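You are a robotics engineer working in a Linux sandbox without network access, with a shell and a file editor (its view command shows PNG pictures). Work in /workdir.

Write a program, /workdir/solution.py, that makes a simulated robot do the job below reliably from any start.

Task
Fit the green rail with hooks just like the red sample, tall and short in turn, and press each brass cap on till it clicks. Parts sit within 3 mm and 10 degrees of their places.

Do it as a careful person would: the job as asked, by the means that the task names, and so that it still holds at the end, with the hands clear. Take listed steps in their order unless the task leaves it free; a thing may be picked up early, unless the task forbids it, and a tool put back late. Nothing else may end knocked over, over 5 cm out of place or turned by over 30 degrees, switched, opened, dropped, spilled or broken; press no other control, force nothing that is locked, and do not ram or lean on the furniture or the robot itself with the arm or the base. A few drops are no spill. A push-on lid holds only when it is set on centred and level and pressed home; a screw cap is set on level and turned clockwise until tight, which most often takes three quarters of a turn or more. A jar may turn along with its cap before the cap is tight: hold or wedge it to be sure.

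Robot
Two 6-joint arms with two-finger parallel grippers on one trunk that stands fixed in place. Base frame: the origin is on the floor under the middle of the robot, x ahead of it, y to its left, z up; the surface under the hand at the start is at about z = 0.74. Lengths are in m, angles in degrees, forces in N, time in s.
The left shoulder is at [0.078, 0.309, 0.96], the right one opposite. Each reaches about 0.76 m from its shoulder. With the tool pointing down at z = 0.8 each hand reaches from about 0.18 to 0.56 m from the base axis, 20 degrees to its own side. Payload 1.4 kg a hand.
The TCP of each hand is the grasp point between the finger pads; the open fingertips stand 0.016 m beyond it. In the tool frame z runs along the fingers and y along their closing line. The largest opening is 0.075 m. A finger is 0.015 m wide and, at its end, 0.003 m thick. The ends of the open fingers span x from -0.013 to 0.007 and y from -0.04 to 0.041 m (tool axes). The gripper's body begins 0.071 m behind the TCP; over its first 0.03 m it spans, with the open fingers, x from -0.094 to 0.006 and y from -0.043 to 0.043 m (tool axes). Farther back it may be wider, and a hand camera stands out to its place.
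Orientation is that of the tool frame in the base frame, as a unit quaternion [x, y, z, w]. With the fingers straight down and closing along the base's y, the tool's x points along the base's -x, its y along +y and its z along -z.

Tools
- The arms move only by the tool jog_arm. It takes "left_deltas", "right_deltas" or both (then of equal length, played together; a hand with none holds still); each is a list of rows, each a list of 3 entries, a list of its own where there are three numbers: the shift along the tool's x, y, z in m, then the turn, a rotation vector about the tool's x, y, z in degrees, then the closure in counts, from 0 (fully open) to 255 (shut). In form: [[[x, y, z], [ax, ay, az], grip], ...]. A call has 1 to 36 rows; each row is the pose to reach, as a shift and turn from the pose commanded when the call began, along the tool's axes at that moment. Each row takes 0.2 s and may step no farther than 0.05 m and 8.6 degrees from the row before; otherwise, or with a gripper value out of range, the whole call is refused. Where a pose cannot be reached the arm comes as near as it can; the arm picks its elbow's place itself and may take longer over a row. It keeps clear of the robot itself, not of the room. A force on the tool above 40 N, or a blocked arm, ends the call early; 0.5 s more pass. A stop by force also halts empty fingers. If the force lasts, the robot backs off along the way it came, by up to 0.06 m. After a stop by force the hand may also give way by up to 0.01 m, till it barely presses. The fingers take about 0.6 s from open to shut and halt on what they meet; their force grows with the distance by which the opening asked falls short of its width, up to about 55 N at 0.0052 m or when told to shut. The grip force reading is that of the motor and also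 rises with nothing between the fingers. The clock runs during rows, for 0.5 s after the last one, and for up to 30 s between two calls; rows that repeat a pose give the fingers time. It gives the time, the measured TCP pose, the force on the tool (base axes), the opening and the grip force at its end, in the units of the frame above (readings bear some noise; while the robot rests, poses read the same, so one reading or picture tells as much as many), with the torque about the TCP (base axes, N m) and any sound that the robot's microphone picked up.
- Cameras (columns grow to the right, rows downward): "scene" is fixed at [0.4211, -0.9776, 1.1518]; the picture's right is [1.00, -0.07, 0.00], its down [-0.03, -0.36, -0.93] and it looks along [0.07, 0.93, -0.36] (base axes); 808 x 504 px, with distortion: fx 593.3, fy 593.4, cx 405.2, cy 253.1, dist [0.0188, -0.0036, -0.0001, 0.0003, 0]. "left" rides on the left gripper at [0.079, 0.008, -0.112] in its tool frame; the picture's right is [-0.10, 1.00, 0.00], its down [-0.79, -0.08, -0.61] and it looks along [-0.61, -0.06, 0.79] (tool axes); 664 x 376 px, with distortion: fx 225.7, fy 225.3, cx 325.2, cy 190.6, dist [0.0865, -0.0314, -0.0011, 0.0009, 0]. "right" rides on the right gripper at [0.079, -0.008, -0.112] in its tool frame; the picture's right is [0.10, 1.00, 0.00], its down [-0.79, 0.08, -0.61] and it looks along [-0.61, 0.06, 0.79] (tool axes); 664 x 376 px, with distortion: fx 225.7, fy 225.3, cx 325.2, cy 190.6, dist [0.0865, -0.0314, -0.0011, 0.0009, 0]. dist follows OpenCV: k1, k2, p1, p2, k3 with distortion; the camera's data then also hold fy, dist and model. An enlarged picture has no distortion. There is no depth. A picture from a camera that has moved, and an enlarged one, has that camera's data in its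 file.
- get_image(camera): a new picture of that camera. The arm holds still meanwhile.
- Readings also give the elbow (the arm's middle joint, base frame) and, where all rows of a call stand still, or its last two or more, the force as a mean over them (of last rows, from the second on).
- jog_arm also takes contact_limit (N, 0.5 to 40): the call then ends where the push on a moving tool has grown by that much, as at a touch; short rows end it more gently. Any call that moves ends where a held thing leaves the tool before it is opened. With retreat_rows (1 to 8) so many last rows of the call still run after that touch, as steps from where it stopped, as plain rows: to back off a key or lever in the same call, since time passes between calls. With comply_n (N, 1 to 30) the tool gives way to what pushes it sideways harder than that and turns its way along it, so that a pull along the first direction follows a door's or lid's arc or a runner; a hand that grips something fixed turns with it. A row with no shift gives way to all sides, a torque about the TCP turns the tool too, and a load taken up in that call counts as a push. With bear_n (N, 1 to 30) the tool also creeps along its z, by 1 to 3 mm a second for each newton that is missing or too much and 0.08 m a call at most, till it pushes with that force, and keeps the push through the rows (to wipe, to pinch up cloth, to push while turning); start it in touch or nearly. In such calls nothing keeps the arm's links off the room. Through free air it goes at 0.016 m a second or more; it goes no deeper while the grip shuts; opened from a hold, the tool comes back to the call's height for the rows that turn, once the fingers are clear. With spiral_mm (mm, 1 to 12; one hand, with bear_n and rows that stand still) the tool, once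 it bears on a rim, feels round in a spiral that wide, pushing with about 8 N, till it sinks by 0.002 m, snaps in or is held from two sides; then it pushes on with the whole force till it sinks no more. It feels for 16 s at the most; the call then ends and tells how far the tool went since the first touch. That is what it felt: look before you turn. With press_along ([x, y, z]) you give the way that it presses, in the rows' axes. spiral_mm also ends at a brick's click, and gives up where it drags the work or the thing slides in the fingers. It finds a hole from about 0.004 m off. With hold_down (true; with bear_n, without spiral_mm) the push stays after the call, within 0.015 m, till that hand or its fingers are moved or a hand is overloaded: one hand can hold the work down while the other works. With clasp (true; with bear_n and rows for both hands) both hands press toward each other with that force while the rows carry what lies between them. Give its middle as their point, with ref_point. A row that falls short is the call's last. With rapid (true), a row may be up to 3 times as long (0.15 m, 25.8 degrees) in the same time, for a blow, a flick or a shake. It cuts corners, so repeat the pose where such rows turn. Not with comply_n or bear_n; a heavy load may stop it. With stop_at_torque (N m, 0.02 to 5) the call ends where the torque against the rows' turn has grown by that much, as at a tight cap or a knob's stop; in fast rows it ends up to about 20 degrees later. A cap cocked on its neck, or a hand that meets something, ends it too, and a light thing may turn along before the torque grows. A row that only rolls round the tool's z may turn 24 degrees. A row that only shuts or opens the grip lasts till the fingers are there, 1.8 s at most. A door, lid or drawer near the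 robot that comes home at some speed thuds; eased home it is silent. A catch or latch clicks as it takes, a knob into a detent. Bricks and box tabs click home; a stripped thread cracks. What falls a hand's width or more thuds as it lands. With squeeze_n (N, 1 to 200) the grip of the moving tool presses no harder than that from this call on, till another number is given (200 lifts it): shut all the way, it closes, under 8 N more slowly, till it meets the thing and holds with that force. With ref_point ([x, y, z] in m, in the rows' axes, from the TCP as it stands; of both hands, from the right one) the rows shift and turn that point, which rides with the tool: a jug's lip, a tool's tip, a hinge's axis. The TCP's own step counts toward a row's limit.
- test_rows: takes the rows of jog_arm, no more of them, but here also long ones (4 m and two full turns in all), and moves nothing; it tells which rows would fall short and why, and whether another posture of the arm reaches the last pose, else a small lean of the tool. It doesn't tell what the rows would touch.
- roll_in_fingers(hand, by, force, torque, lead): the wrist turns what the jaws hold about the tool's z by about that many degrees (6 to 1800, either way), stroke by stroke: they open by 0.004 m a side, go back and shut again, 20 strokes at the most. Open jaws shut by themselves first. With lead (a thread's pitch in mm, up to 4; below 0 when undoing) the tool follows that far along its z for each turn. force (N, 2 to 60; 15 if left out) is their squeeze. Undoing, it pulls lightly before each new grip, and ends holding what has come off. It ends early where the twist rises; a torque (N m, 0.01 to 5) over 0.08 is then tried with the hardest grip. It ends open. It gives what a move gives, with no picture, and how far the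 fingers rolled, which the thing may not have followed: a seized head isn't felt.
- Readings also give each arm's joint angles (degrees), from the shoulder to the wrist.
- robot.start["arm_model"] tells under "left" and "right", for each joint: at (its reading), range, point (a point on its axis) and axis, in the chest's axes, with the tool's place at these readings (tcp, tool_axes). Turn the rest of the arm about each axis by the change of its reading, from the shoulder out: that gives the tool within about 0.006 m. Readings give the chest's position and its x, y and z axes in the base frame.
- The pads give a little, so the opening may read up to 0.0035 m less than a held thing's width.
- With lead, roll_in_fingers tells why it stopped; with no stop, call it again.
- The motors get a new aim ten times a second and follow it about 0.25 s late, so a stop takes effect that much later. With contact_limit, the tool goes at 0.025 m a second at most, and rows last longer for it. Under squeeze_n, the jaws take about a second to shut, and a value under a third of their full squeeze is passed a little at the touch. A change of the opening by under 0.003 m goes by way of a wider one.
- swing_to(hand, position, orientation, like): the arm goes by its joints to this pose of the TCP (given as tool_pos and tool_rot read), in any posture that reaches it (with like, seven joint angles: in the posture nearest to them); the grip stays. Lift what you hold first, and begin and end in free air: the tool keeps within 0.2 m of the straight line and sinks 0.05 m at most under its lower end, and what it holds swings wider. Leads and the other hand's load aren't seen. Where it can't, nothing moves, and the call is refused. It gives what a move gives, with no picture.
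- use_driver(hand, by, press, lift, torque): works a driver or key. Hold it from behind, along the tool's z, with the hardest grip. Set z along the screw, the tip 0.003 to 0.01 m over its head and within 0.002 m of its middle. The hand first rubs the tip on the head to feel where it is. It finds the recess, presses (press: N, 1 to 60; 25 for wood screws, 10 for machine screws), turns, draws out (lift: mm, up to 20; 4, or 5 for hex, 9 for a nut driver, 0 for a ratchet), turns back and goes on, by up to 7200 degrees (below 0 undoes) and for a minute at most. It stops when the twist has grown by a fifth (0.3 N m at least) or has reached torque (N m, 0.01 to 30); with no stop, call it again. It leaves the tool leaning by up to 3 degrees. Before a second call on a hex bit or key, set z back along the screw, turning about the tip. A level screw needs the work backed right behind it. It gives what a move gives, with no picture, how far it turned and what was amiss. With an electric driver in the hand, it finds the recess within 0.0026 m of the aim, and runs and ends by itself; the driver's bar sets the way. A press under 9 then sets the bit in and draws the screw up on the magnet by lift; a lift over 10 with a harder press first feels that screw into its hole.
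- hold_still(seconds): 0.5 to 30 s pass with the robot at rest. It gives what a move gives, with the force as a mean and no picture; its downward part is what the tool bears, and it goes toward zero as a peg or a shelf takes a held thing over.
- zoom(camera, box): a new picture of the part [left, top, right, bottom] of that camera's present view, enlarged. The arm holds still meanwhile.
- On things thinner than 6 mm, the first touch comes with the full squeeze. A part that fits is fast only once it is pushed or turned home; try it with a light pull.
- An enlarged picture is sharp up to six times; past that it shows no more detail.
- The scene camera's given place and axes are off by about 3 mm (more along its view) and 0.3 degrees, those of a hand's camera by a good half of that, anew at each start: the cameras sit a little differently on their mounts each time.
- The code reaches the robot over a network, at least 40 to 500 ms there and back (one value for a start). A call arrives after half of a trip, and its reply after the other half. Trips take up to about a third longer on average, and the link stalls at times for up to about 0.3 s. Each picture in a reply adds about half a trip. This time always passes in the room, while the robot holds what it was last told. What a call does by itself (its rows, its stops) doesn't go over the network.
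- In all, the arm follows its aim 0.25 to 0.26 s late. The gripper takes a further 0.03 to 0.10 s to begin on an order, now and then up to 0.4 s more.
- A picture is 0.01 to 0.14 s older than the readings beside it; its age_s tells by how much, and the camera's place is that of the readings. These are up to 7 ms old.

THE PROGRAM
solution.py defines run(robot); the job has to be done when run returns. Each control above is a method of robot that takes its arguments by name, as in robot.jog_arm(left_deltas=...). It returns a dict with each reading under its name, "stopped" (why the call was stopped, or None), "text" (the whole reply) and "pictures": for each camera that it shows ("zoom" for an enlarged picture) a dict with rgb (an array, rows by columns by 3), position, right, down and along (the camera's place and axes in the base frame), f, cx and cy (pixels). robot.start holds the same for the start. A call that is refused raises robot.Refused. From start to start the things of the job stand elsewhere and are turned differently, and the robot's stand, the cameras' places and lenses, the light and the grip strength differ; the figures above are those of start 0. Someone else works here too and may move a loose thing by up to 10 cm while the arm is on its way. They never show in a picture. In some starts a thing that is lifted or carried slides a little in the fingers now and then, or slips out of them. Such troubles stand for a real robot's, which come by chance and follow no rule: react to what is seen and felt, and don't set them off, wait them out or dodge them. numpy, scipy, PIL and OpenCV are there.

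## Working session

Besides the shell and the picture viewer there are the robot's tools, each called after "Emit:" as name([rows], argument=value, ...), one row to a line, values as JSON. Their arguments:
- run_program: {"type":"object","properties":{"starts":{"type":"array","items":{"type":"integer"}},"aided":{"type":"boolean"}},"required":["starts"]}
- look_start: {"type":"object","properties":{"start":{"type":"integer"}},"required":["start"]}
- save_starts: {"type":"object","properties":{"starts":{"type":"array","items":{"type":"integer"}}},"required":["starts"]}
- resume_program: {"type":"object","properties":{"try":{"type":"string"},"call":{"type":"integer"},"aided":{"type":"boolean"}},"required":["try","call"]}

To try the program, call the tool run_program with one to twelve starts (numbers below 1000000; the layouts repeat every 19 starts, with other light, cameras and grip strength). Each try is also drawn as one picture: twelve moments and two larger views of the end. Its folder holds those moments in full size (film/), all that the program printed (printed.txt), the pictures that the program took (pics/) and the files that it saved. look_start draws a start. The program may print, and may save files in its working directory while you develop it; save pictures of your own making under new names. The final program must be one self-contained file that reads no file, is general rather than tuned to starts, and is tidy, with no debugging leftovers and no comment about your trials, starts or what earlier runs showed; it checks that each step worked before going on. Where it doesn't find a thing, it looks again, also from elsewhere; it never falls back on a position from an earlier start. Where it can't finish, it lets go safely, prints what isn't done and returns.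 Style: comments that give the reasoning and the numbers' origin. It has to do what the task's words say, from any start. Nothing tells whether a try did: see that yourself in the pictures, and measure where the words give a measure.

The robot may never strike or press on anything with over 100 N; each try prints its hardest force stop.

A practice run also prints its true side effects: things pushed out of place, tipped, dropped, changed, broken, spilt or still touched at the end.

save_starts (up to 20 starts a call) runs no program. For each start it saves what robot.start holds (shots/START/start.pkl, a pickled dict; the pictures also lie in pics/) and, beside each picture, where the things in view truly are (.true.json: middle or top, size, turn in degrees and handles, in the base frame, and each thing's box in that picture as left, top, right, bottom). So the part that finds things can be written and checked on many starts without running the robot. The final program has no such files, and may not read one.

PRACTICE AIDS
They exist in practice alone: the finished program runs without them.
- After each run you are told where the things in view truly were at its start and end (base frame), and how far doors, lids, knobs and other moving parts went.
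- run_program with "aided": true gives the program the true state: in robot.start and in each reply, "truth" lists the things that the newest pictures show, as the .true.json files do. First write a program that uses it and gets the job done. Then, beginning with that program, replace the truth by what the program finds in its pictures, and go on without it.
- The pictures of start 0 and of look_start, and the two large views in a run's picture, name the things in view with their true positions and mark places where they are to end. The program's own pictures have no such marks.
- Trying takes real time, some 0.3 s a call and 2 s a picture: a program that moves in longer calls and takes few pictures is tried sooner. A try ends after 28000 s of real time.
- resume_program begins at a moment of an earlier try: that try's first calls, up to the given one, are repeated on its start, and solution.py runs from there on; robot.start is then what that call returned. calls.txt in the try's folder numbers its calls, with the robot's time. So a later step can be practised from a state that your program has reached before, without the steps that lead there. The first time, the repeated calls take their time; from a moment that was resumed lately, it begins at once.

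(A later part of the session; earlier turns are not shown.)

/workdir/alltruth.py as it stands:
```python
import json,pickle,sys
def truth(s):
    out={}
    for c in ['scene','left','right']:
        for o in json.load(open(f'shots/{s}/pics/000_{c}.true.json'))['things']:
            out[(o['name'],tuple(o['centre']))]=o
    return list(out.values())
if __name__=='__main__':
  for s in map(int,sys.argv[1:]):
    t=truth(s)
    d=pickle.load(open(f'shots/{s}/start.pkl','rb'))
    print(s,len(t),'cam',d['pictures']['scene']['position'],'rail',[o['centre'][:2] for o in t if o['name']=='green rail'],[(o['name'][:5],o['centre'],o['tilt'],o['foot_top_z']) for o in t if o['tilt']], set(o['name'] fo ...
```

View /workdir/pics/m0.png

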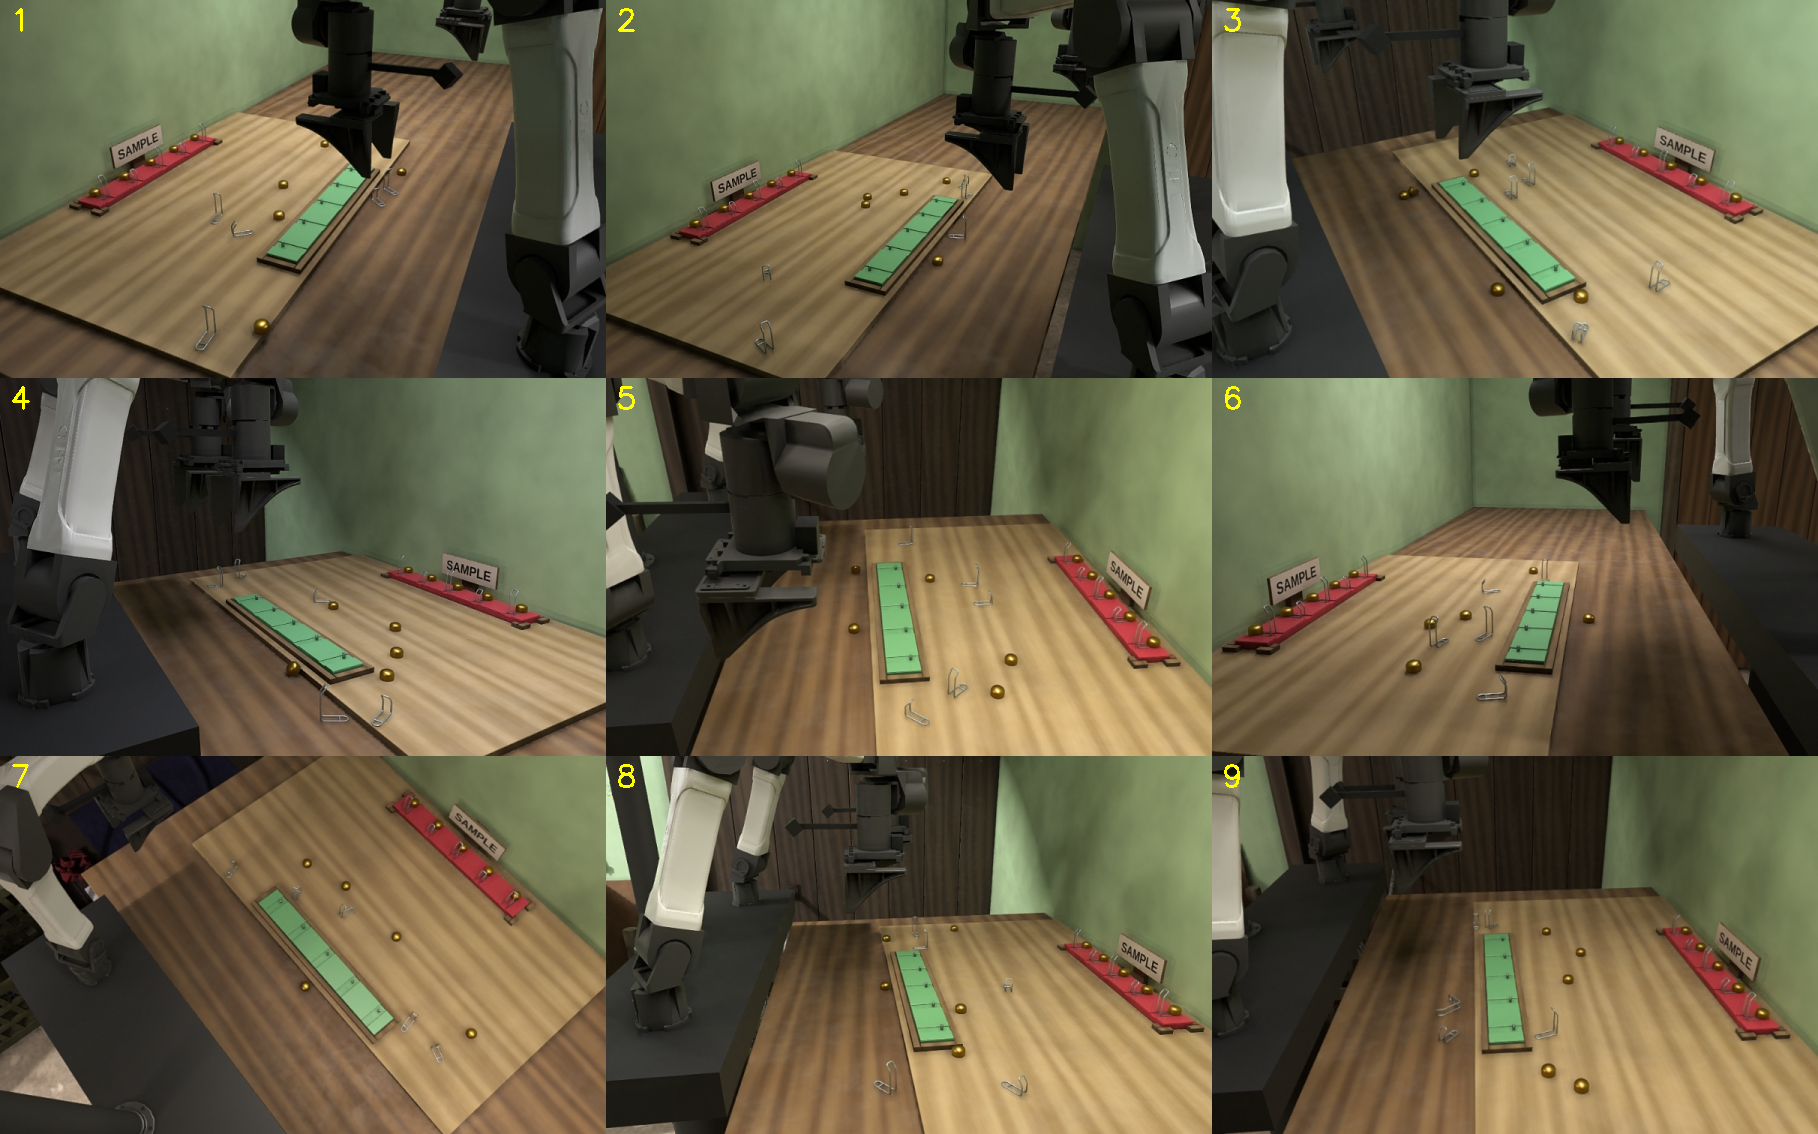

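View /workdir/pics/m1.png

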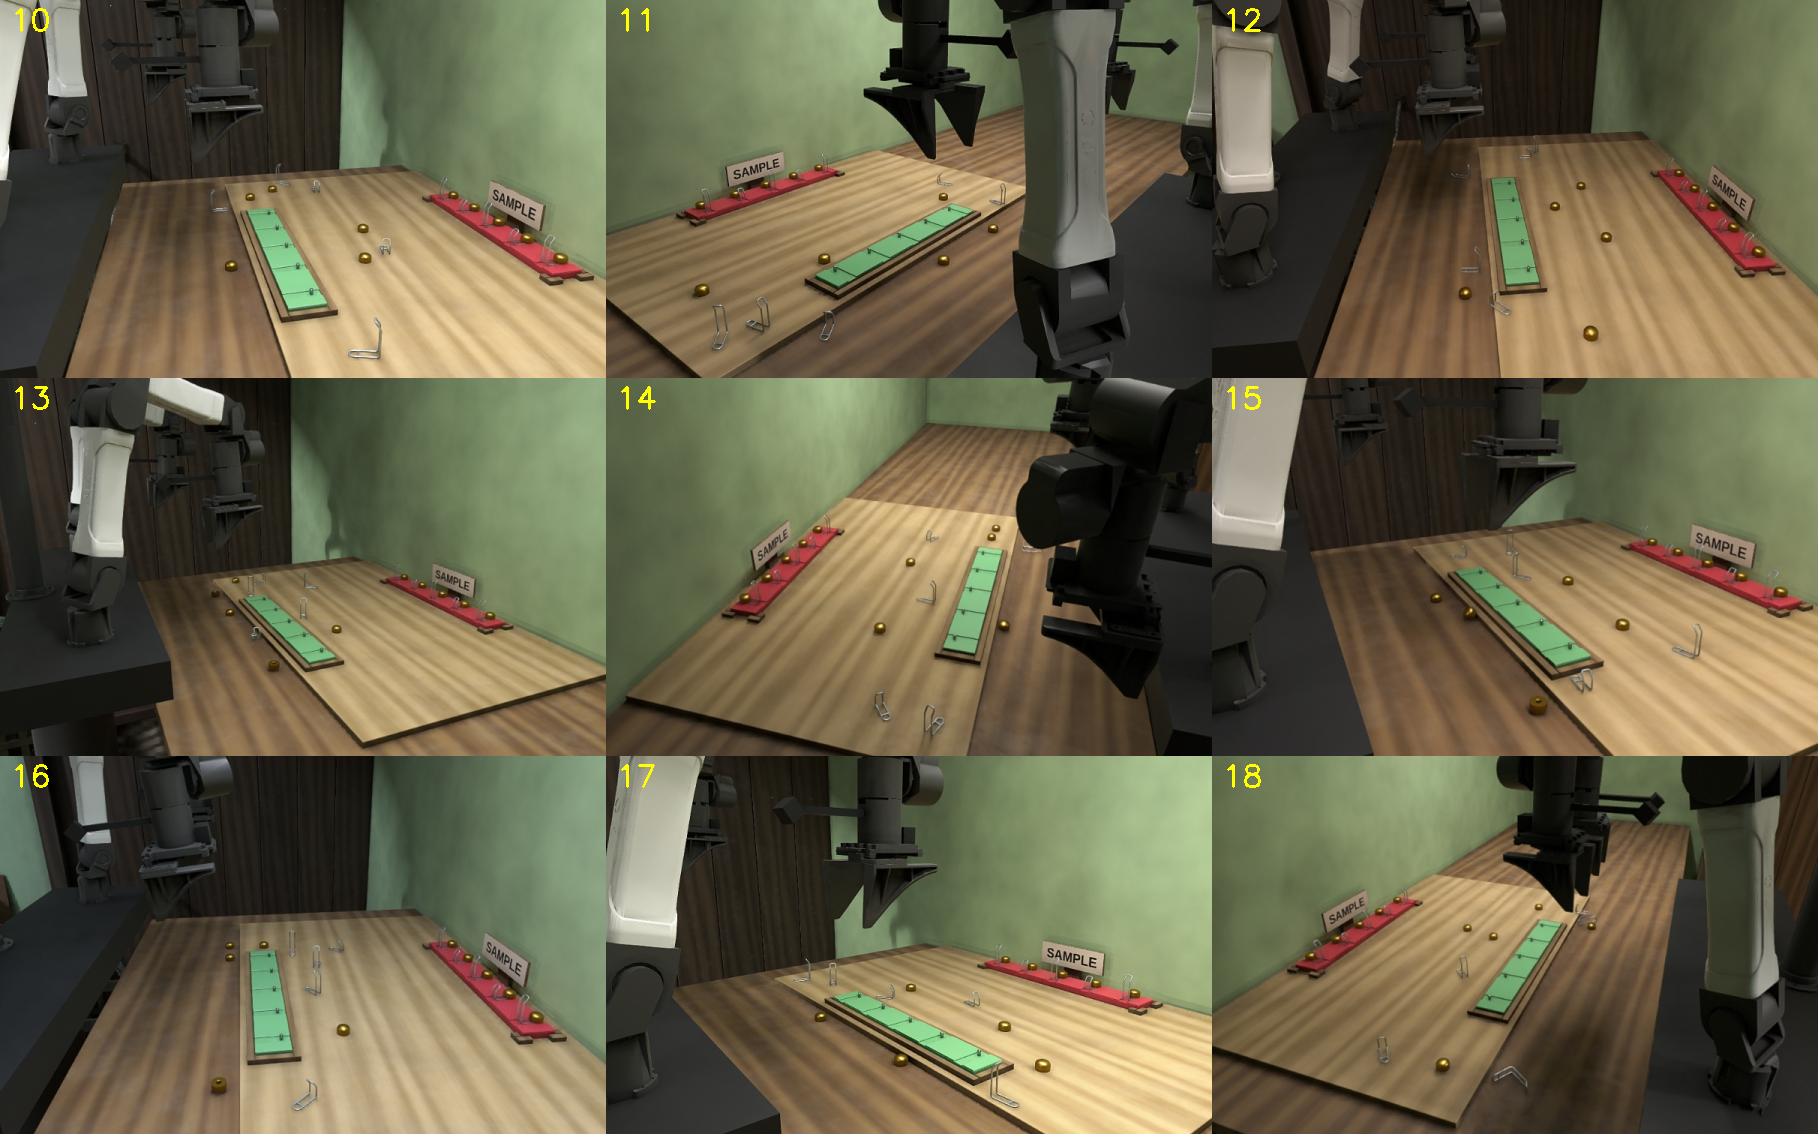

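```bash
cd /workdir; cat > solution.py <<'E'
import numpy as np
def proj(c,p):
    d=np.array(p)-c['position']; z=d@c['along']
    return c['cx']+c['f']*(d@c['right'])/z, c['cy']+c['f']*(d@c['down'])/z
def run(robot):
    c=robot.start['pictures']['scene']
    print(robot.start.get('truth'))
    print([a for a in dir(robot) if not a.startswith('_')])
    for p in [(0.594,-0.3,0.766),(0.511,-0.355,0.777),(0.519,-0.497,0.759),(0.453,-0.31,0.763),(0.86,-0.31,0.78),(0.86,-0.23,0.78)]:
        u,v=proj(c,p)
        r=robot.zoom(camera='scene',box=[int(u-48),int(v-30),int(u+48),int(v+30)])
        print(r['text'],{k:(v if k!='rgb' else v.shape) for k,v in r['pictures']['zoom'].items()})
    r=robot.get_image(camera='right'); print(r['text'])
    r=robot.zoom(camera='right',box=[220,100,440,225]); print(r['text'],{k:(v if k!='rgb' else v.shape) for k,v in r['pictures']['zoom'].items()})
    r=robot.jog_arm(right_deltas=[[[0,0,0.01],[0,0,0],255]]*5); print(r['text'],list(r),list(r['pictures']))
    r=robot.zoom(camera='right',box=[220,100,440,225])
E
```

```text
(no output)
```

Emit:
run_program(starts=[0], aided=true)

```text
start 0: the program ran to its end; ended at 4 s after 10 calls; force stops 0; side effects: none; picture: runs/002_start0/film.png
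truly, at the start (base frame, m): tall wire hook middle [0.348, -0.156, 0.765], turned 30.0 degrees; short wire hook middle [0.594, -0.3, 0.766], turned 76.0 degrees; tall wire hook middle [0.511, -0.355, 0.777], turned -32.0 degrees; short wire hook middle [0.617, -0.124, 0.766], turned -176.0 degrees; tall wire hook middle [0.522, 0.206, 0.777], turned -43.0 degrees; brass dome cap middle [0.372, -0.026, 0.747], turned -95.0 degrees; brass dome cap middle [0.455, 0.208, 0.759], turned -177.0 degrees; brass dome cap middle [0.625, 0.141, 0.759], turned -8.0 degrees; brass dome cap middle [0.509, -0.051, 0.759], turned -120.0 degrees; brass dome cap middle [0.519, -0.497, 0.759], turned 110.0 degrees; green rail middle [0.453, -0.15, 0.763], turned -90.0 degrees; hook rail job board middle [0.671, -0.15, 0.786], turned -90.0 degrees
truly, at the end (base frame, m): tall wire hook middle [0.348, -0.156, 0.765], turned 30.0 degrees; short wire hook middle [0.594, -0.3, 0.766], turned 76.0 degrees; tall wire hook middle [0.511, -0.355, 0.777], turned -32.0 degrees; short wire hook middle [0.617, -0.124, 0.766], turned -176.0 degrees; tall wire hook middle [0.522, 0.206, 0.777], turned -43.0 degrees; brass dome cap middle [0.372, -0.026, 0.747], turned -95.0 degrees; brass dome cap middle [0.455, 0.208, 0.759], turned -177.0 degrees; brass dome cap middle [0.625, 0.141, 0.759], turned -8.0 degrees; brass dome cap middle [0.509, -0.051, 0.759], turned -120.0 degrees; brass dome cap middle [0.519, -0.497, 0.759], turned 110.0 degrees; green rail middle [0.453, -0.15, 0.763], turned -90.0 degrees; hook rail job board middle [0.671, -0.15, 0.786], turned -90.0 degrees
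 array([ 0.4211, -0.9776,  1.1518]), 'right': array([ 0.9973, -0.0735,  0.    ]), 'down': array([-0.0265, -0.3592, -0.9329]), 'along': array([ 0.0685,  0.9304, -0.3601]), 'f': 4992.9, 'cx': 523.5, 'cy': -536.5, 'age_s': 0.095, 'rgb': (507, 808, 3)}
8.47 times; it has an f, cx and cy of its own {'position': array([ 0.4211, -0.9776,  1.1518]), 'right': array([ 0.9973, -0.0735,  0.    ]), 'down': array([-0.0265, -0.3592, -0.9329]), 'along': array([ 0.0685,  0.9304, -0.3601]), 'f': 5025.6, 'cx': -2062.8, 'cy': -353.0, 'age_s': 0.108, 'rgb': (507, 808, 3)}
8.46 times; it has an f, cx and cy of its own {'position': array([ 0.4211, -0.9776,  1.1518]), 'right': array([ 0.9973, -0.0735,  0.    ]), 'down': array([-0.0265, -0.3592, -0.9329]), 'along': array([ 0.0685,  0.9304, -0.3601]), 'f': 5018.8, 'cx': -1817.8, 'cy': -133.9, 'age_s': 0.11, 'rgb': (507, 808, 3)}
taken
3.04 times; it has an f, cx and cy of its own {'position': array([ 0.2452, -0.2345,  1.1   ]), 'right': array([-0.0978,  0.9952,  0.0059]), 'down': array([0.7865, 0.0737, 0.6131]), 'along': array([ 0.6098,  0.0645, -0.79  ]), 'f': 686.1, 'cx': 318.4, 'cy': 272.0, 'age_s': 0.026, 'rgb': (377, 664, 3)}
time_s: 3.7
left_tool_pos: [0.2778, 0.4373, 0.9862]
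left_tool_rot: [-0.002, 1.0, 0.005, 0.0]
left_ft_force: [0.9, -0.2, 0.1]
left_mean force: [-0.01, 0.05, 0.38]
left_wrist_torque: [-0.02, -0.02, 0.04]
left_opening: 0.0751
left_finger_force: 0.1
left_joint angles: [-27.4, 4.8, 0.0, 98.1, 76.8, 90.5, -27.2]
left_elbow: [0.0962, 0.3196, 1.2235]
right_tool_pos: [0.3226, -0.2262, 0.9772]
right_tool_rot: [-0.001, 1.0, 0.002, -0.001]
right_ft_force: [0.2, -0.4, 0.1]
right_mean force: [0.55, -0.26, -0.37]
right_wrist_torque: [0.02, -0.01, 0.0]
right_opening: 0.0
right_finger_force: 41.7
right_joint angles: [13.4, 9.5, 0.0, 95.0, 75.6, 89.8, 13.3]
right_elbow: [0.1251, -0.2853, 1.2217]
right joints allow a turn about the tool's z of: [110.0, -140.0]
chest position: [0.0, 0.0002, 0.9599]
chest axes: [[1.0, 0.0, 0.0], [0.0, 1.0, 0.0], [0.0, 0.0, 1.0]] ['stopped', 'text', 'time_s', 'left_tool_pos', 'left_tool_rot', 'left_ft_force', 'left_mean force', 'left_wrist_torque', 'left_opening', 'left_finger_force', 'left_joint angles', 'left_elbow', 'right_tool_pos', 'right_tool_rot', 'right_ft_force', 'right_mean force', 'right_wrist_torque', 'right_opening', 'right_finger_force', 'right_joint angles', 'right_elbow', "right joints allow a turn about the tool's z of", 'chest position', 'chest axes', 'truth', 'pictures'] []
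```

Emit:
save_starts(starts=[19,20,21,22,23,24,25,26,27,28,29,30,31,32,33,34,35,36,37])

```text
shots/19: start.pkl, pics/000_scene.true.json, pics/000_right.true.json, pics/000_left.true.json
shots/20: start.pkl, pics/000_scene.true.json, pics/000_right.true.json, pics/000_left.true.json
shots/21: start.pkl, pics/000_scene.true.json, pics/000_right.true.json, pics/000_left.true.json
shots/22: start.pkl, pics/000_scene.true.json, pics/000_right.true.json, pics/000_left.true.json
shots/23: start.pkl, pics/000_scene.true.json, pics/000_right.true.json, pics/000_left.true.json
shots/24: start.pkl, pics/000_scene.true.json, pics/000_right.true.json, pics/000_left.true.json
shots/25: start.pkl, pics/000_scene.true.json, pics/000_right.true.json, pics/000_left.true.json
shots/26: start.pkl, pics/000_scene.true.json, pics/000_right.true.json, pics/000_left.true.json
shots/27: start.pkl, pics/000_scene.true.json, pics/000_right.true.json, pics/000_left.true.json
shots/28: start.pkl, pics/000_scene.true.json, pics/000_right.true.json, pics/000_left.true.json
shots/29: start.pkl, pics/000_scene.true.json, pics/000_right.true.json, pics/000_left.true.json
shots/30: start.pkl, pics/000_scene.true.json, pics/000_right.true.json, pics/000_left.true.json
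shots/31: start.pkl, pics/000_scene.true.json, pics/000_right.true.json, pics/000_left.true.json
shots/32: start.pkl, pics/000_scene.true.json, pics/000_right.true.json, pics/000_left.true.json
shots/33: start.pkl, pics/000_scene.true.json, pics/000_right.true.json, pics/000_left.true.json
shots/34: start.pkl, pics/000_scene.true.json, pics/000_right.true.json, pics/000_left.true.json
shots/35: start.pkl, pics/000_scene.true.json, pics/000_right.true.json, pics/000_left.true.json
shots/36: start.pkl, pics/000_scene.true.json, pics/000_right.true.json, pics/000_left.true.json
shots/37: start.pkl, pics/000_scene.true.json, pics/000_right.true.json, pics/000_left.true.json
```

```bash
cd /workdir; python3 alltruth.py $(seq 19 37); ls runs/002_start0 runs/002_start0/*/; head -c 3500 runs/002_start0/printed.txt | tail -c 1500; cat runs/002_start0/calls.txt
cat > mont.py <<'E'
import sys,cv2,numpy as np,os
def mont(files,cols,out,w=None):
    ims=[]
    for f in files:
        im=cv2.imread(f) if isinstance(f,str) else f
        if not ims:
            W=w or im.shape[1]; H=int(im.shape[0]*W/im.shape[1])
        s=min(W/im.shape[1],H/im.shape[0])
        im=cv2.resize(im,None,fx=s,fy=s,interpolation=cv2.INTER_AREA if s<1 else cv2.INTER_CUBIC)[:H,:W]
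        c=np.zeros((H,W,3),np.uint8); c[:im.shape[0],:im.shape[1]]=im
        if isinstance(f,str): cv2.putText(c,os.path.basename(f)[:-4],(5,18),0,0.55,(0,255,255),1)
        ims.append(c)
    while len(ims)%cols: ims.append(ims[0]*0)
    cv2.imwrite(out,np.vstack([np.hstack(ims[i:i+cols]) for i in range(0,len(ims),cols)]))
if __name__=='__main__':
    mont(sys.argv[3:],int(sys.argv[1]),'/workdir/pics/m.png',int(sys.argv[2]) or None)
E
python3 mont.py 3 640 runs/002_start0/pics/*zoom.png
```

```text
19 12 cam [0.1381 0.6393 1.2232] rail [[0.453, -0.15]] [] set()
20 12 cam [ 0.3254 -0.8166  1.2742] rail [[0.453, -0.05]] [] set()
21 10 cam [-0.0077 -1.2607  1.2439] rail [] [] set()
22 12 cam [-0.0033  0.7593  1.1099] rail [[0.453, -0.1]] [('brass', [0.374, 0.119, 0.749], 143, [0.735, 0.762])] set()
23 11 cam [0.06   0.7572 1.2294] rail [[0.453, -0.05]] [('brass', [0.39, -0.187, 0.752], 41, [0.738, 0.766])] set()
24 11 cam [0.1773 0.699  1.2497] rail [[0.453, -0.05]] [('brass', [0.375, 0.154, 0.747], 180, [0.74, 0.754])] set()
25 12 cam [-0.0786 -0.663   1.1177] rail [[0.453, 0.0]] [] set()
26 10 cam [ 0.3692 -0.9279  1.2126] rail [] [] set()
27 11 cam [ 0.2432 -0.9278  1.0718] rail [[0.453, -0.05]] [] set()
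28 11 cam [ 0.2564 -0.8493  1.2394] rail [[0.453, -0.05]] [('tall ', [0.345, -0.111, 0.747], 90, [0.74, 0.754])] set()
29 10 cam [0.3483 0.9586 1.203 ] rail [] [] set()
30 11 cam [0.2371 0.7976 1.3245] rail [[0.503, 0.0]] [] set()
31 12 cam [0.0974 0.7577 1.1901] rail [[0.453, -0.05]] [('tall ', [0.349, 0.22, 0.76], 90, [0.74, 0.779])] set()
32 12 cam [-0.1458 -1.0028  1.3296] rail [[0.453, -0.15]] [('brass', [0.377, 0.162, 0.747], 180, [0.74, 0.754]), ('brass', [0.371, -0.305, 0.747], 180, [0.74, 0.754])] set()
33 11 cam [-0.0079  0.8445  1.093 ] rail [[0.453, 0.05]] [('tall ', [0.356, -0.228, 0.747], 90, [0.74, 0.754])] set()
34 12 cam [ 0.0404 -0.7287  1.1563] rail [[0.453, -0.05]] [('brass', [0.39, -0.019, 0.752], 40, [0.737, 0.767]), ('brass', [0.374, -0.298, 0.747], 180, [0.74, 0.754])] set()
35 11 cam [-0.0562 -0.7883  1.0898] rail [[0.453, -0.05]] [('brass', [0.372, -0.298, 0.747], 180, [0.74, 0.754])] set()
36 11 cam [-0.0325 -0.8562  1.0794] rail [[0.503, -0.15]] [] set()
37 11 cam [0.0346 0.7264 1.175 ] rail [[0.453, -0.05]] [('tall ', [0.357, 0.29, 0.747], 90, [0.74, 0.754]), ('tall ', [0.369, -0.32, 0.757], 65, [0.74, 0.775])] set()
runs/002_start0:
calls.txt
film
film.png
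pics
printed.txt
solution.py

runs/002_start0/film/:
00_0s.png
01_0s.png
02_0s.png
03_0s.png
04_0s.png
05_0s.png
06_4s.png
07_4s.png
08_4s.png
09_4s.png
10_4s.png
11_4s.png

runs/002_start0/pics/:
000_left.json
000_left.png
000_right.json
000_right.png
000_scene.json
000_scene.png
001_zoom.json
001_zoom.png
002_zoom.json
002_zoom.png
003_zoom.json
003_zoom.png
004_zoom.json
004_zoom.png
005_zoom.json
005_zoom.png
006_zoom.json
006_zoom.png
007_right.json
007_right.png
008_zoom.json
008_zoom.png
010_zoom.json
010_zoom.png
304, -0.3601]), 'f': 5001.3, 'cx': -377.0, 'cy': -461.7, 'age_s': 0.081, 'rgb': (507, 808, 3)}
8.42 times; it has an f, cx and cy of its own {'position': array([ 0.4211, -0.9776,  1.1518]), 'right': array([ 0.9973, -0.0735,  0.    ]), 'down': array([-0.0265, -0.3592, -0.9329]), 'along': array([ 0.0685,  0.9304, -0.3601]), 'f': 4997.1, 'cx': 102.7, 'cy': -595.7, 'age_s': 0.074, 'rgb': (507, 808, 3)}
8.43 times; it has an f, cx and cy of its own {'position': array([ 0.4211, -0.9776,  1.1518]), 'right': array([ 0.9973, -0.0735,  0.    ]), 'down': array([-0.0265, -0.3592, -0.9329]), 'along': array([ 0.0685,  0.9304, -0.3601]), 'f': 5001.3, 'cx': -115.8, 'cy': -1343.5, 'age_s': 0.113, 'rgb': (507, 808, 3)}
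8.42 times; it has an f, cx and cy of its own {'position': array([ 0.4211, -0.9776,  1.1518]), 'right': array([ 0.9973, -0.0735,  0.    ]), 'down': array([-0.0265, -0.3592, -0.9329]), 'along': array([ 0.0685,  0.9304, -0.3601]), 'f': 4992.9, 'cx': 523.5, 'cy': -536.5, 'age_s': 0.095, 'rgb': (507, 808, 3)}
8.47 times; it has an f, cx and cy of its own {'position': array([ 0.4211, -0.9776,  1.1518]), 'right': array([ 0.9973, -0.0735,  0.    ]), 'down': array([-0.0265, -0.3592, -0.9329]), 'along': array([ 0.0685,  0.9304, -0.3601]), 'f': 5025.6, 'cx': -2062.8, 'cy': -353.0, 'age_s': 0.108, 'rgb': (507, 808, 3)}
8.46 times; it has an f, cx and cy of its own {'position': array([ 0.4211, -0.9776,  1.1518]), 'right': array([ 0.9973, -0.0735,  0.    ]), 'down': array([-0.0265, -0.3592, 1 0.1 s zoom
2 0.4 s zoom
3 0.6 s zoom
4 0.9 s zoom
5 1.2 s zoom
6 1.4 s zoom
7 1.7 s get_image
8 1.9 s zoom
9 3.7 s jog_arm
10 3.9 s zoom
```

View /workdir/pics/m.png

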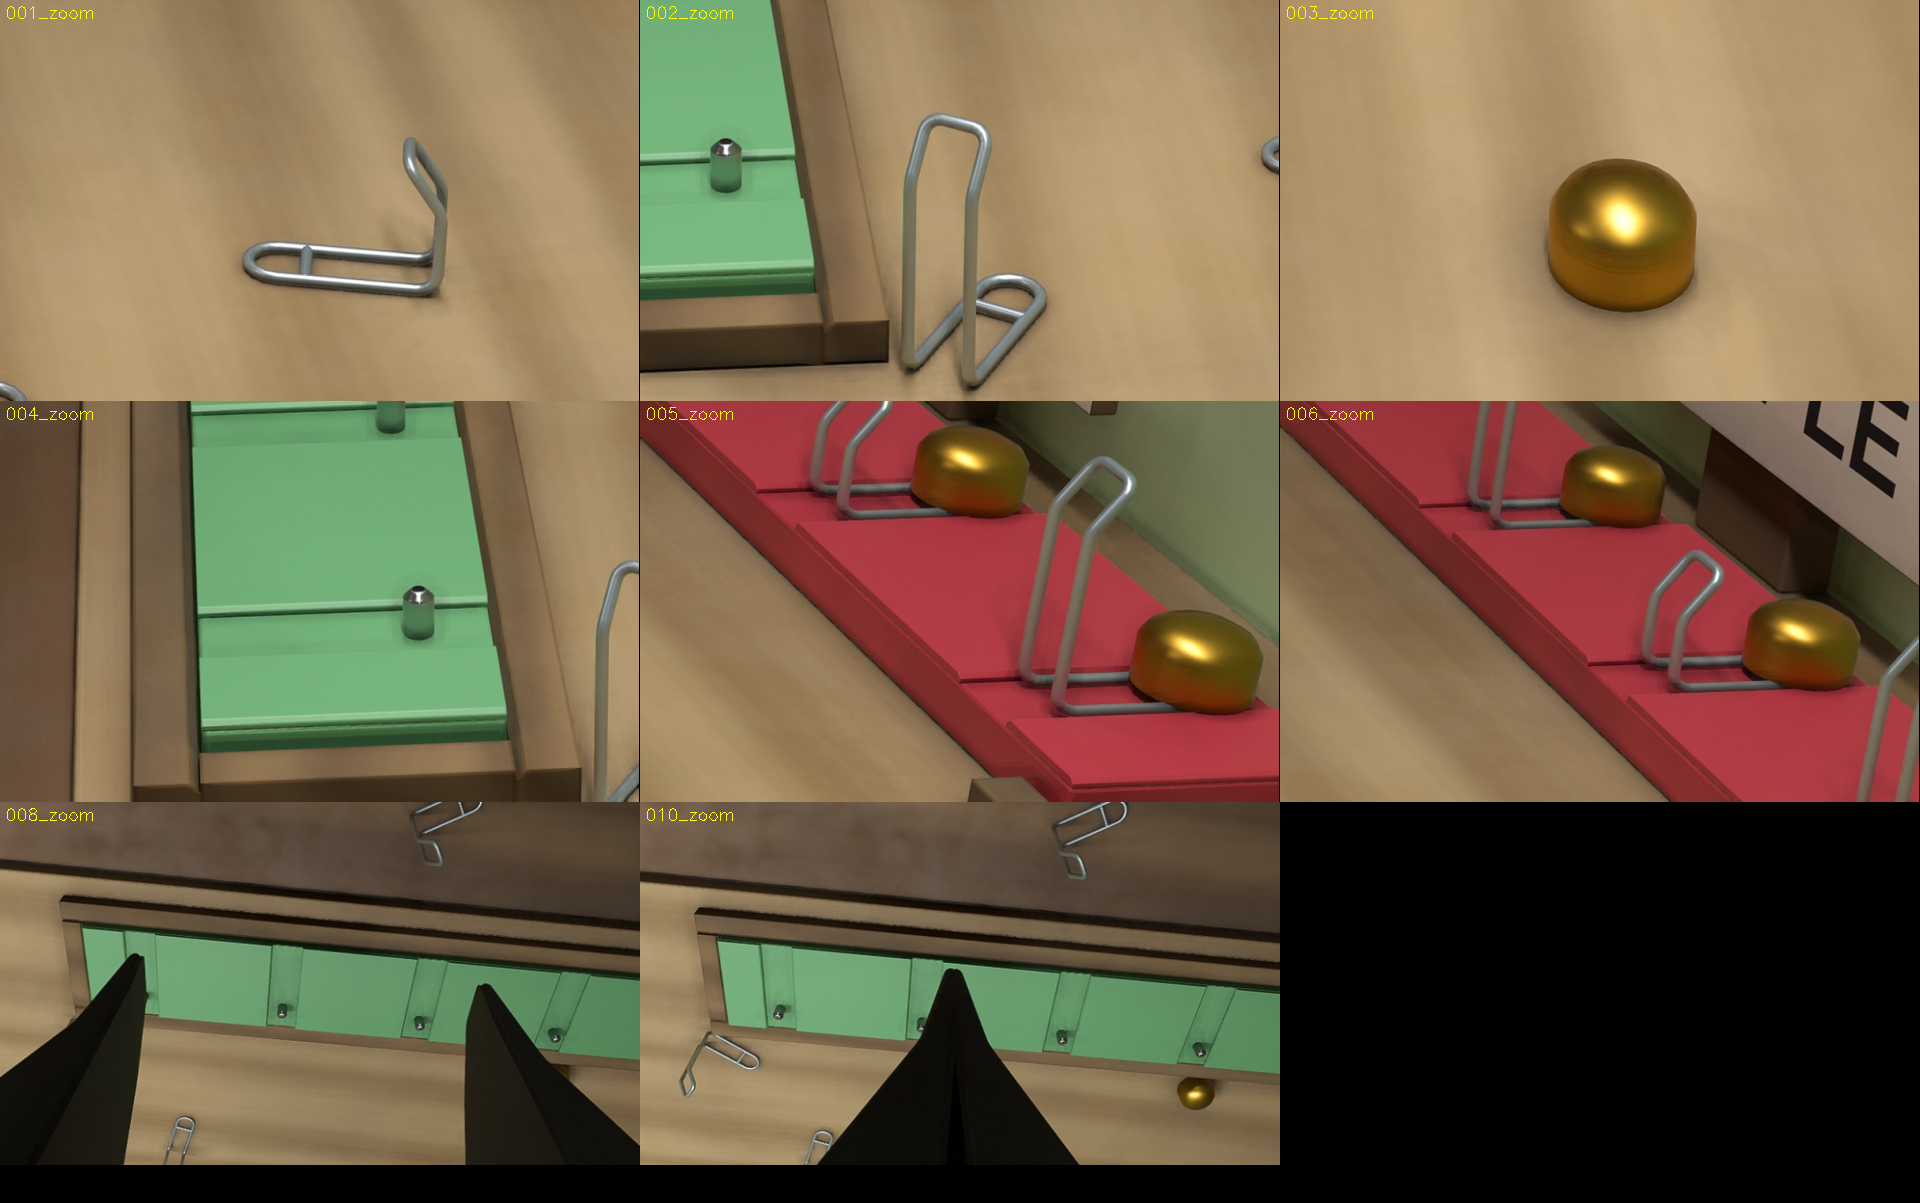

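```bash
mkdir -p /workdir/src /workdir/exp; cd /workdir; cat > exp/base0.py <<'E'
import numpy as np, pickle, cv2, time
from scipy.spatial.transform import Rotation as Rot
DOWN=np.diag([-1.,1,-1])
def rv(v): return Rot.from_rotvec(np.radians(v)).as_matrix()
def tool(yaw=0,pitch=0,roll=0): return rv([0,0,yaw])@rv([0,-pitch,0])@rv([roll,0,0])@DOWN
def proj(c,p):
    d=np.array(p)-c['position']; z=d@c['along']
    return c['cx']+c['f']*(d@c['right'])/z, c['cy']+c['f']*(d@c['down'])/z
class Rb:
    def __init__(s,robot):
        s.r=robot; s.last=dict(robot.start); s.log=[]; s.n=0
        s.cmd={h:s.read(h) for h in('left','right')}; s.grip={'left':0,'right':0}
    def read(s,h): return np.array(s.last[h+'_tool_pos']),Rot.from_quat(s.last[h+'_tool_rot']).as_matrix()
    def call(s,name,tag=None,**k):
        r=getattr(s.r,name)(**k); s.n+=1
        s.last.update({a:b for a,b in r.items() if a!='pictures'})
        s.log.append(dict(n=s.n,name=name,tag=tag,args=k,state={a:b for a,b in s.last.items() if a!='pictures'},cmd=dict(s.cmd)))
        return r
    def move(s,h,p,R=None,grip=None,step=0.03,hold=0,tag=None,**k):
        p0,R0=s.cmd[h]; R=R0 if R is None else R; p=np.array(p,float)
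        if grip is not None: s.grip[h]=grip
        d=R0.T@(p-p0); w=np.degrees(Rot.from_matrix(R0.T@R).as_rotvec())
        n=int(max(1,np.ceil(np.linalg.norm(d)/step),np.ceil(np.linalg.norm(w)/7)))
        rows=[[list(d*i/n),list(w*i/n),s.grip[h]] for i in list(range(1,n+1))+[n]*hold]
        s.cmd[h]=(p,R)
        return s.call('jog_arm',tag=tag,**{h+'_deltas':rows},**k)
    def szoom(s,p,z=6,tag=None):
        u,v=proj(s.r.start['pictures']['scene'],p); w=404/z; hh=252/z
        u=np.clip(u,w,808-w); v=np.clip(v,hh,504-hh)
        return s.call('zoom',tag=tag,camera='scene',box=[int(u-w),int(v-hh),int(u+w),int(v+hh)])
    def save(s): pickle.dump(s.log,open('log.pkl','wb'))
E
cat > exp/e1.py <<'E'
def run(robot):
    b=Rb(robot); h='right'; t0=time.time()
    poses=[([0.42,-0.15,0.90],0,0,0),([0.44,-0.15,0.85],0,0,0),([0.44,-0.15,0.82],0,15,0),([0.45,-0.24,0.81],0,15,0),([0.45,-0.24,0.81],0,0,0),([0.45,-0.24,0.83],0,30,0),
      ([0.45,-0.24,0.86],45,0,0),([0.45,-0.24,0.86],90,0,0),([0.45,-0.24,0.86],0,0,0),([0.45,-0.24,0.86],-45,0,0),([0.45,-0.2,0.86],-85,0,0),([0.45,-0.24,0.86],0,0,0),([0.45,-0.24,0.86],0,10,25),([0.45,-0.24,0.86],0,10,-25),
      ([0.45,-0.06,0.85],0,20,0),([0.45,0.02,0.82],0,20,0),([0.44,-0.15,0.85],0,0,0)]
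    for p,y,pi,ro in poses:
        r=b.move(h,p,tool(y,pi,ro),hold=2)
        pm,Rm=b.read(h)
        print(b.n,p,y,pi,ro,'err',np.round((pm-p)*1000,1),np.round(np.degrees(Rot.from_matrix(Rm@b.cmd[h][1].T).as_rotvec()),2),r['right_joint angles'],r['right_mean force'],r['stopped'])
        b.call('zoom',camera=h,box=[110,50,550,299])
        b.szoom(pm+[0,0,0.02],4)
    b.szoom(pm+[0,0,0.06],2)
    # small moves
    p=np.array([0.45,-0.2,0.84]); b.move(h,p,tool(0,15,0),hold=2)
    for ax in range(3):
      for d in [1,1,1,1,1,-1,-1,-1,-1,-1,-1,-1]:
        p=p.copy(); p[ax]+=d*0.001; r=b.move(h,p,hold=1)
        print(ax,d,np.round((b.read(h)[0]-[0.45,-0.2,0.84])*1000,1),r['right_joint angles'],r['right_ft_force'])
    b.save(); print(time.time()-t0)
E
cat exp/base0.py exp/e1.py > solution.py
```

```text
(no output)
```

Emit:
run_program(starts=[0], aided=true)

```text
start 0: the program ran to its end; ended at 89 s after 89 calls; force stops 0; side effects: none; picture: runs/004_start0/film.png
truly, at the start (base frame, m): tall wire hook middle [0.348, -0.156, 0.765], turned 30.0 degrees; short wire hook middle [0.594, -0.3, 0.766], turned 76.0 degrees; tall wire hook middle [0.511, -0.355, 0.777], turned -32.0 degrees; short wire hook middle [0.617, -0.124, 0.766], turned -176.0 degrees; tall wire hook middle [0.522, 0.206, 0.777], turned -43.0 degrees; brass dome cap middle [0.372, -0.026, 0.747], turned -95.0 degrees; brass dome cap middle [0.455, 0.208, 0.759], turned -177.0 degrees; brass dome cap middle [0.625, 0.141, 0.759], turned -8.0 degrees; brass dome cap middle [0.509, -0.051, 0.759], turned -120.0 degrees; brass dome cap middle [0.519, -0.497, 0.759], turned 110.0 degrees; green rail middle [0.453, -0.15, 0.763], turned -90.0 degrees; hook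 rail job board middle [0.671, -0.15, 0.786], turned -90.0 degrees
truly, at the end (base frame, m): tall wire hook middle [0.348, -0.156, 0.765], turned 30.0 degrees; short wire hook middle [0.594, -0.3, 0.766], turned 76.0 degrees; tall wire hook middle [0.511, -0.355, 0.777], turned -32.0 degrees; short wire hook middle [0.617, -0.124, 0.766], turned -176.0 degrees; tall wire hook middle [0.522, 0.206, 0.777], turned -43.0 degrees; brass dome cap middle [0.372, -0.026, 0.747], turned -95.0 degrees; brass dome cap middle [0.455, 0.208, 0.759], turned -177.0 degrees; brass dome cap middle [0.625, 0.141, 0.759], turned -8.0 degrees; brass dome cap middle [0.509, -0.051, 0.759], turned -120.0 degrees; brass dome cap middle [0.519, -0.497, 0.759], turned 110.0 degrees; green rail middle [0.453, -0.15, 0.763], turned -90.0 degrees; hook rail job board middle [0.671, -0.15, 0.786], turned -90.0 degrees; red sample rail middle [0.881, -0.15, 0.783], turned -90.0 degrees
.5, 0.0, 96.0, 38.0, 93.4, 14.1] [0.6, 0.9, 0.2]
0 -1 [ 4.8  1.3 -0.3] [14.3, 31.5, 0.0, 96.0, 38.0, 93.4, 14.1] [0.6, 0.4, -0.2]
0 -1 [ 2.3  0.8 -1.2] [14.3, 31.3, 0.0, 96.5, 38.0, 93.4, 14.1] [1.7, 0.3, -0.6]
0 -1 [ 0.9  0.9 -1.8] [14.4, 31.1, 0.0, 97.0, 37.8, 93.4, 14.1] [-0.1, 0.3, -0.3]
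0 -1 [-0.4  0.4 -1.4] [14.3, 30.8, 0.0, 97.4, 37.7, 93.4, 14.1] [1.1, 0.7, 0.0]
0 -1 [-2.   0.7 -2.3] [14.4, 30.6, 0.0, 97.9, 37.4, 93.5, 14.1] [2.3, 0.7, -0.3]
0 -1 [-2.7  1.1 -2.1] [14.5, 30.5, 0.0, 98.0, 37.4, 93.5, 14.1] [2.1, 0.4, 0.1]
1 1 [-3.7  0.9 -1.9] [14.5, 30.4, 0.0, 98.2, 37.4, 93.5, 14.2] [2.1, 0.8, -0.5]
1 1 [-3.4  1.6 -1.8] [14.7, 30.4, 0.0, 98.2, 37.4, 93.5, 14.3] [-0.2, 0.0, -0.3]
1 1 [-3.1  2.3 -1.2] [14.7, 30.4, 0.0, 98.1, 37.4, 93.5, 14.3] [0.2, 0.2, -0.2]
1 1 [-1.3  3.4 -0.5] [14.8, 30.5, 0.0, 97.6, 37.5, 93.5, 14.4] [-1.6, -1.2, -0.9]
1 1 [-0.9  4.8  0.3] [14.9, 30.6, 0.0, 97.4, 37.6, 93.5, 14.5] [-1.8, -1.3, 0.5]
1 -1 [-0.8  4.3 -0.4] [14.9, 30.7, 0.0, 97.4, 37.6, 93.5, 14.5] [-0.6, -0.4, 0.6]
1 -1 [-0.7  3.9 -0.3] [14.8, 30.6, 0.0, 97.4, 37.6, 93.5, 14.5] [-0.3, -1.0, -0.3]
1 -1 [-1.6  3.5 -0.8] [14.8, 30.6, 0.0, 97.6, 37.6, 93.5, 14.5] [1.7, 0.4, 0.5]
1 -1 [-2.2  2.1 -1.5] [14.6, 30.6, 0.0, 97.8, 37.5, 93.5, 14.4] [1.7, -0.1, -0.1]
1 -1 [-1.2  1.2 -0.7] [14.5, 30.5, 0.0, 97.6, 37.5, 93.5, 14.4] [-0.5, -0.3, -0.8]
1 -1 [-1.2 -0.1 -0.6] [14.3, 30.4, 0.0, 97.8, 37.5, 93.5, 14.2] [1.4, 0.8, -0.7]
1 -1 [-0.7 -1.6 -0.9] [14.1, 30.5, 0.0, 97.8, 37.5, 93.5, 14.0] [-0.8, 0.5, -0.5]
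2 1 [-1.4 -1.5 -0.2] [14.1, 30.3, 0.0, 97.9, 37.5, 93.5, 14.0] [1.1, 0.4, -1.1]
2 1 [-1.3 -1.3  0.3] [14.2, 30.3, 0.0, 97.8, 37.7, 93.5, 14.0] [-0.3, 0.1, -2.1]
2 1 [-1.9 -1.3  2.1] [14.2, 30.1, 0.0, 97.7, 38.0, 93.5, 14.0] [0.1, 0.0, -0.5]
2 1 [-1.9 -1.   2.9] [14.2, 30.0, 0.0, 97.6, 38.1, 93.5, 14.0] [-0.4, -0.5, -0.8]
2 1 [-1.6 -0.6  4.1] [14.3, 29.9, 0.0, 97.4, 38.4, 93.5, 14.0] [-0.2, -0.2, -0.5]
2 -1 [-2.5 -1.8  3.9] [14.1, 29.8, 0.0, 97.7, 38.3, 93.5, 14.0] [1.3, 1.0, 0.3]
2 -1 [-2.9 -1.5  3.3] [14.2, 29.8, 0.0, 97.8, 38.2, 93.5, 14.0] [-1.8, -0.7, -0.3]
2 -1 [-2.5 -2.   3. ] [14.1, 29.8, 0.0, 97.9, 38.0, 93.5, 13.9] [0.2, 0.1, 0.7]
2 -1 [-2.9 -2.5  1.5] [14.1, 29.8, 0.0, 98.2, 37.6, 93.5, 13.9] [0.6, 0.8, 1.3]
2 -1 [-3.2 -2.3  0.5] [14.1, 29.9, 0.0, 98.5, 37.3, 93.5, 13.9] [0.4, 0.1, 1.2]
2 -1 [-2.9 -2.  -1.5] [14.1, 30.1, 0.0, 98.4, 37.2, 93.5, 13.9] [-1.3, -0.6, -0.4]
2 -1 [-3.4 -1.7 -2.1] [14.2, 30.1, 0.0, 98.6, 37.0, 93.5, 13.9] [0.2, 0.1, 0.4]
70.26391291618347
```

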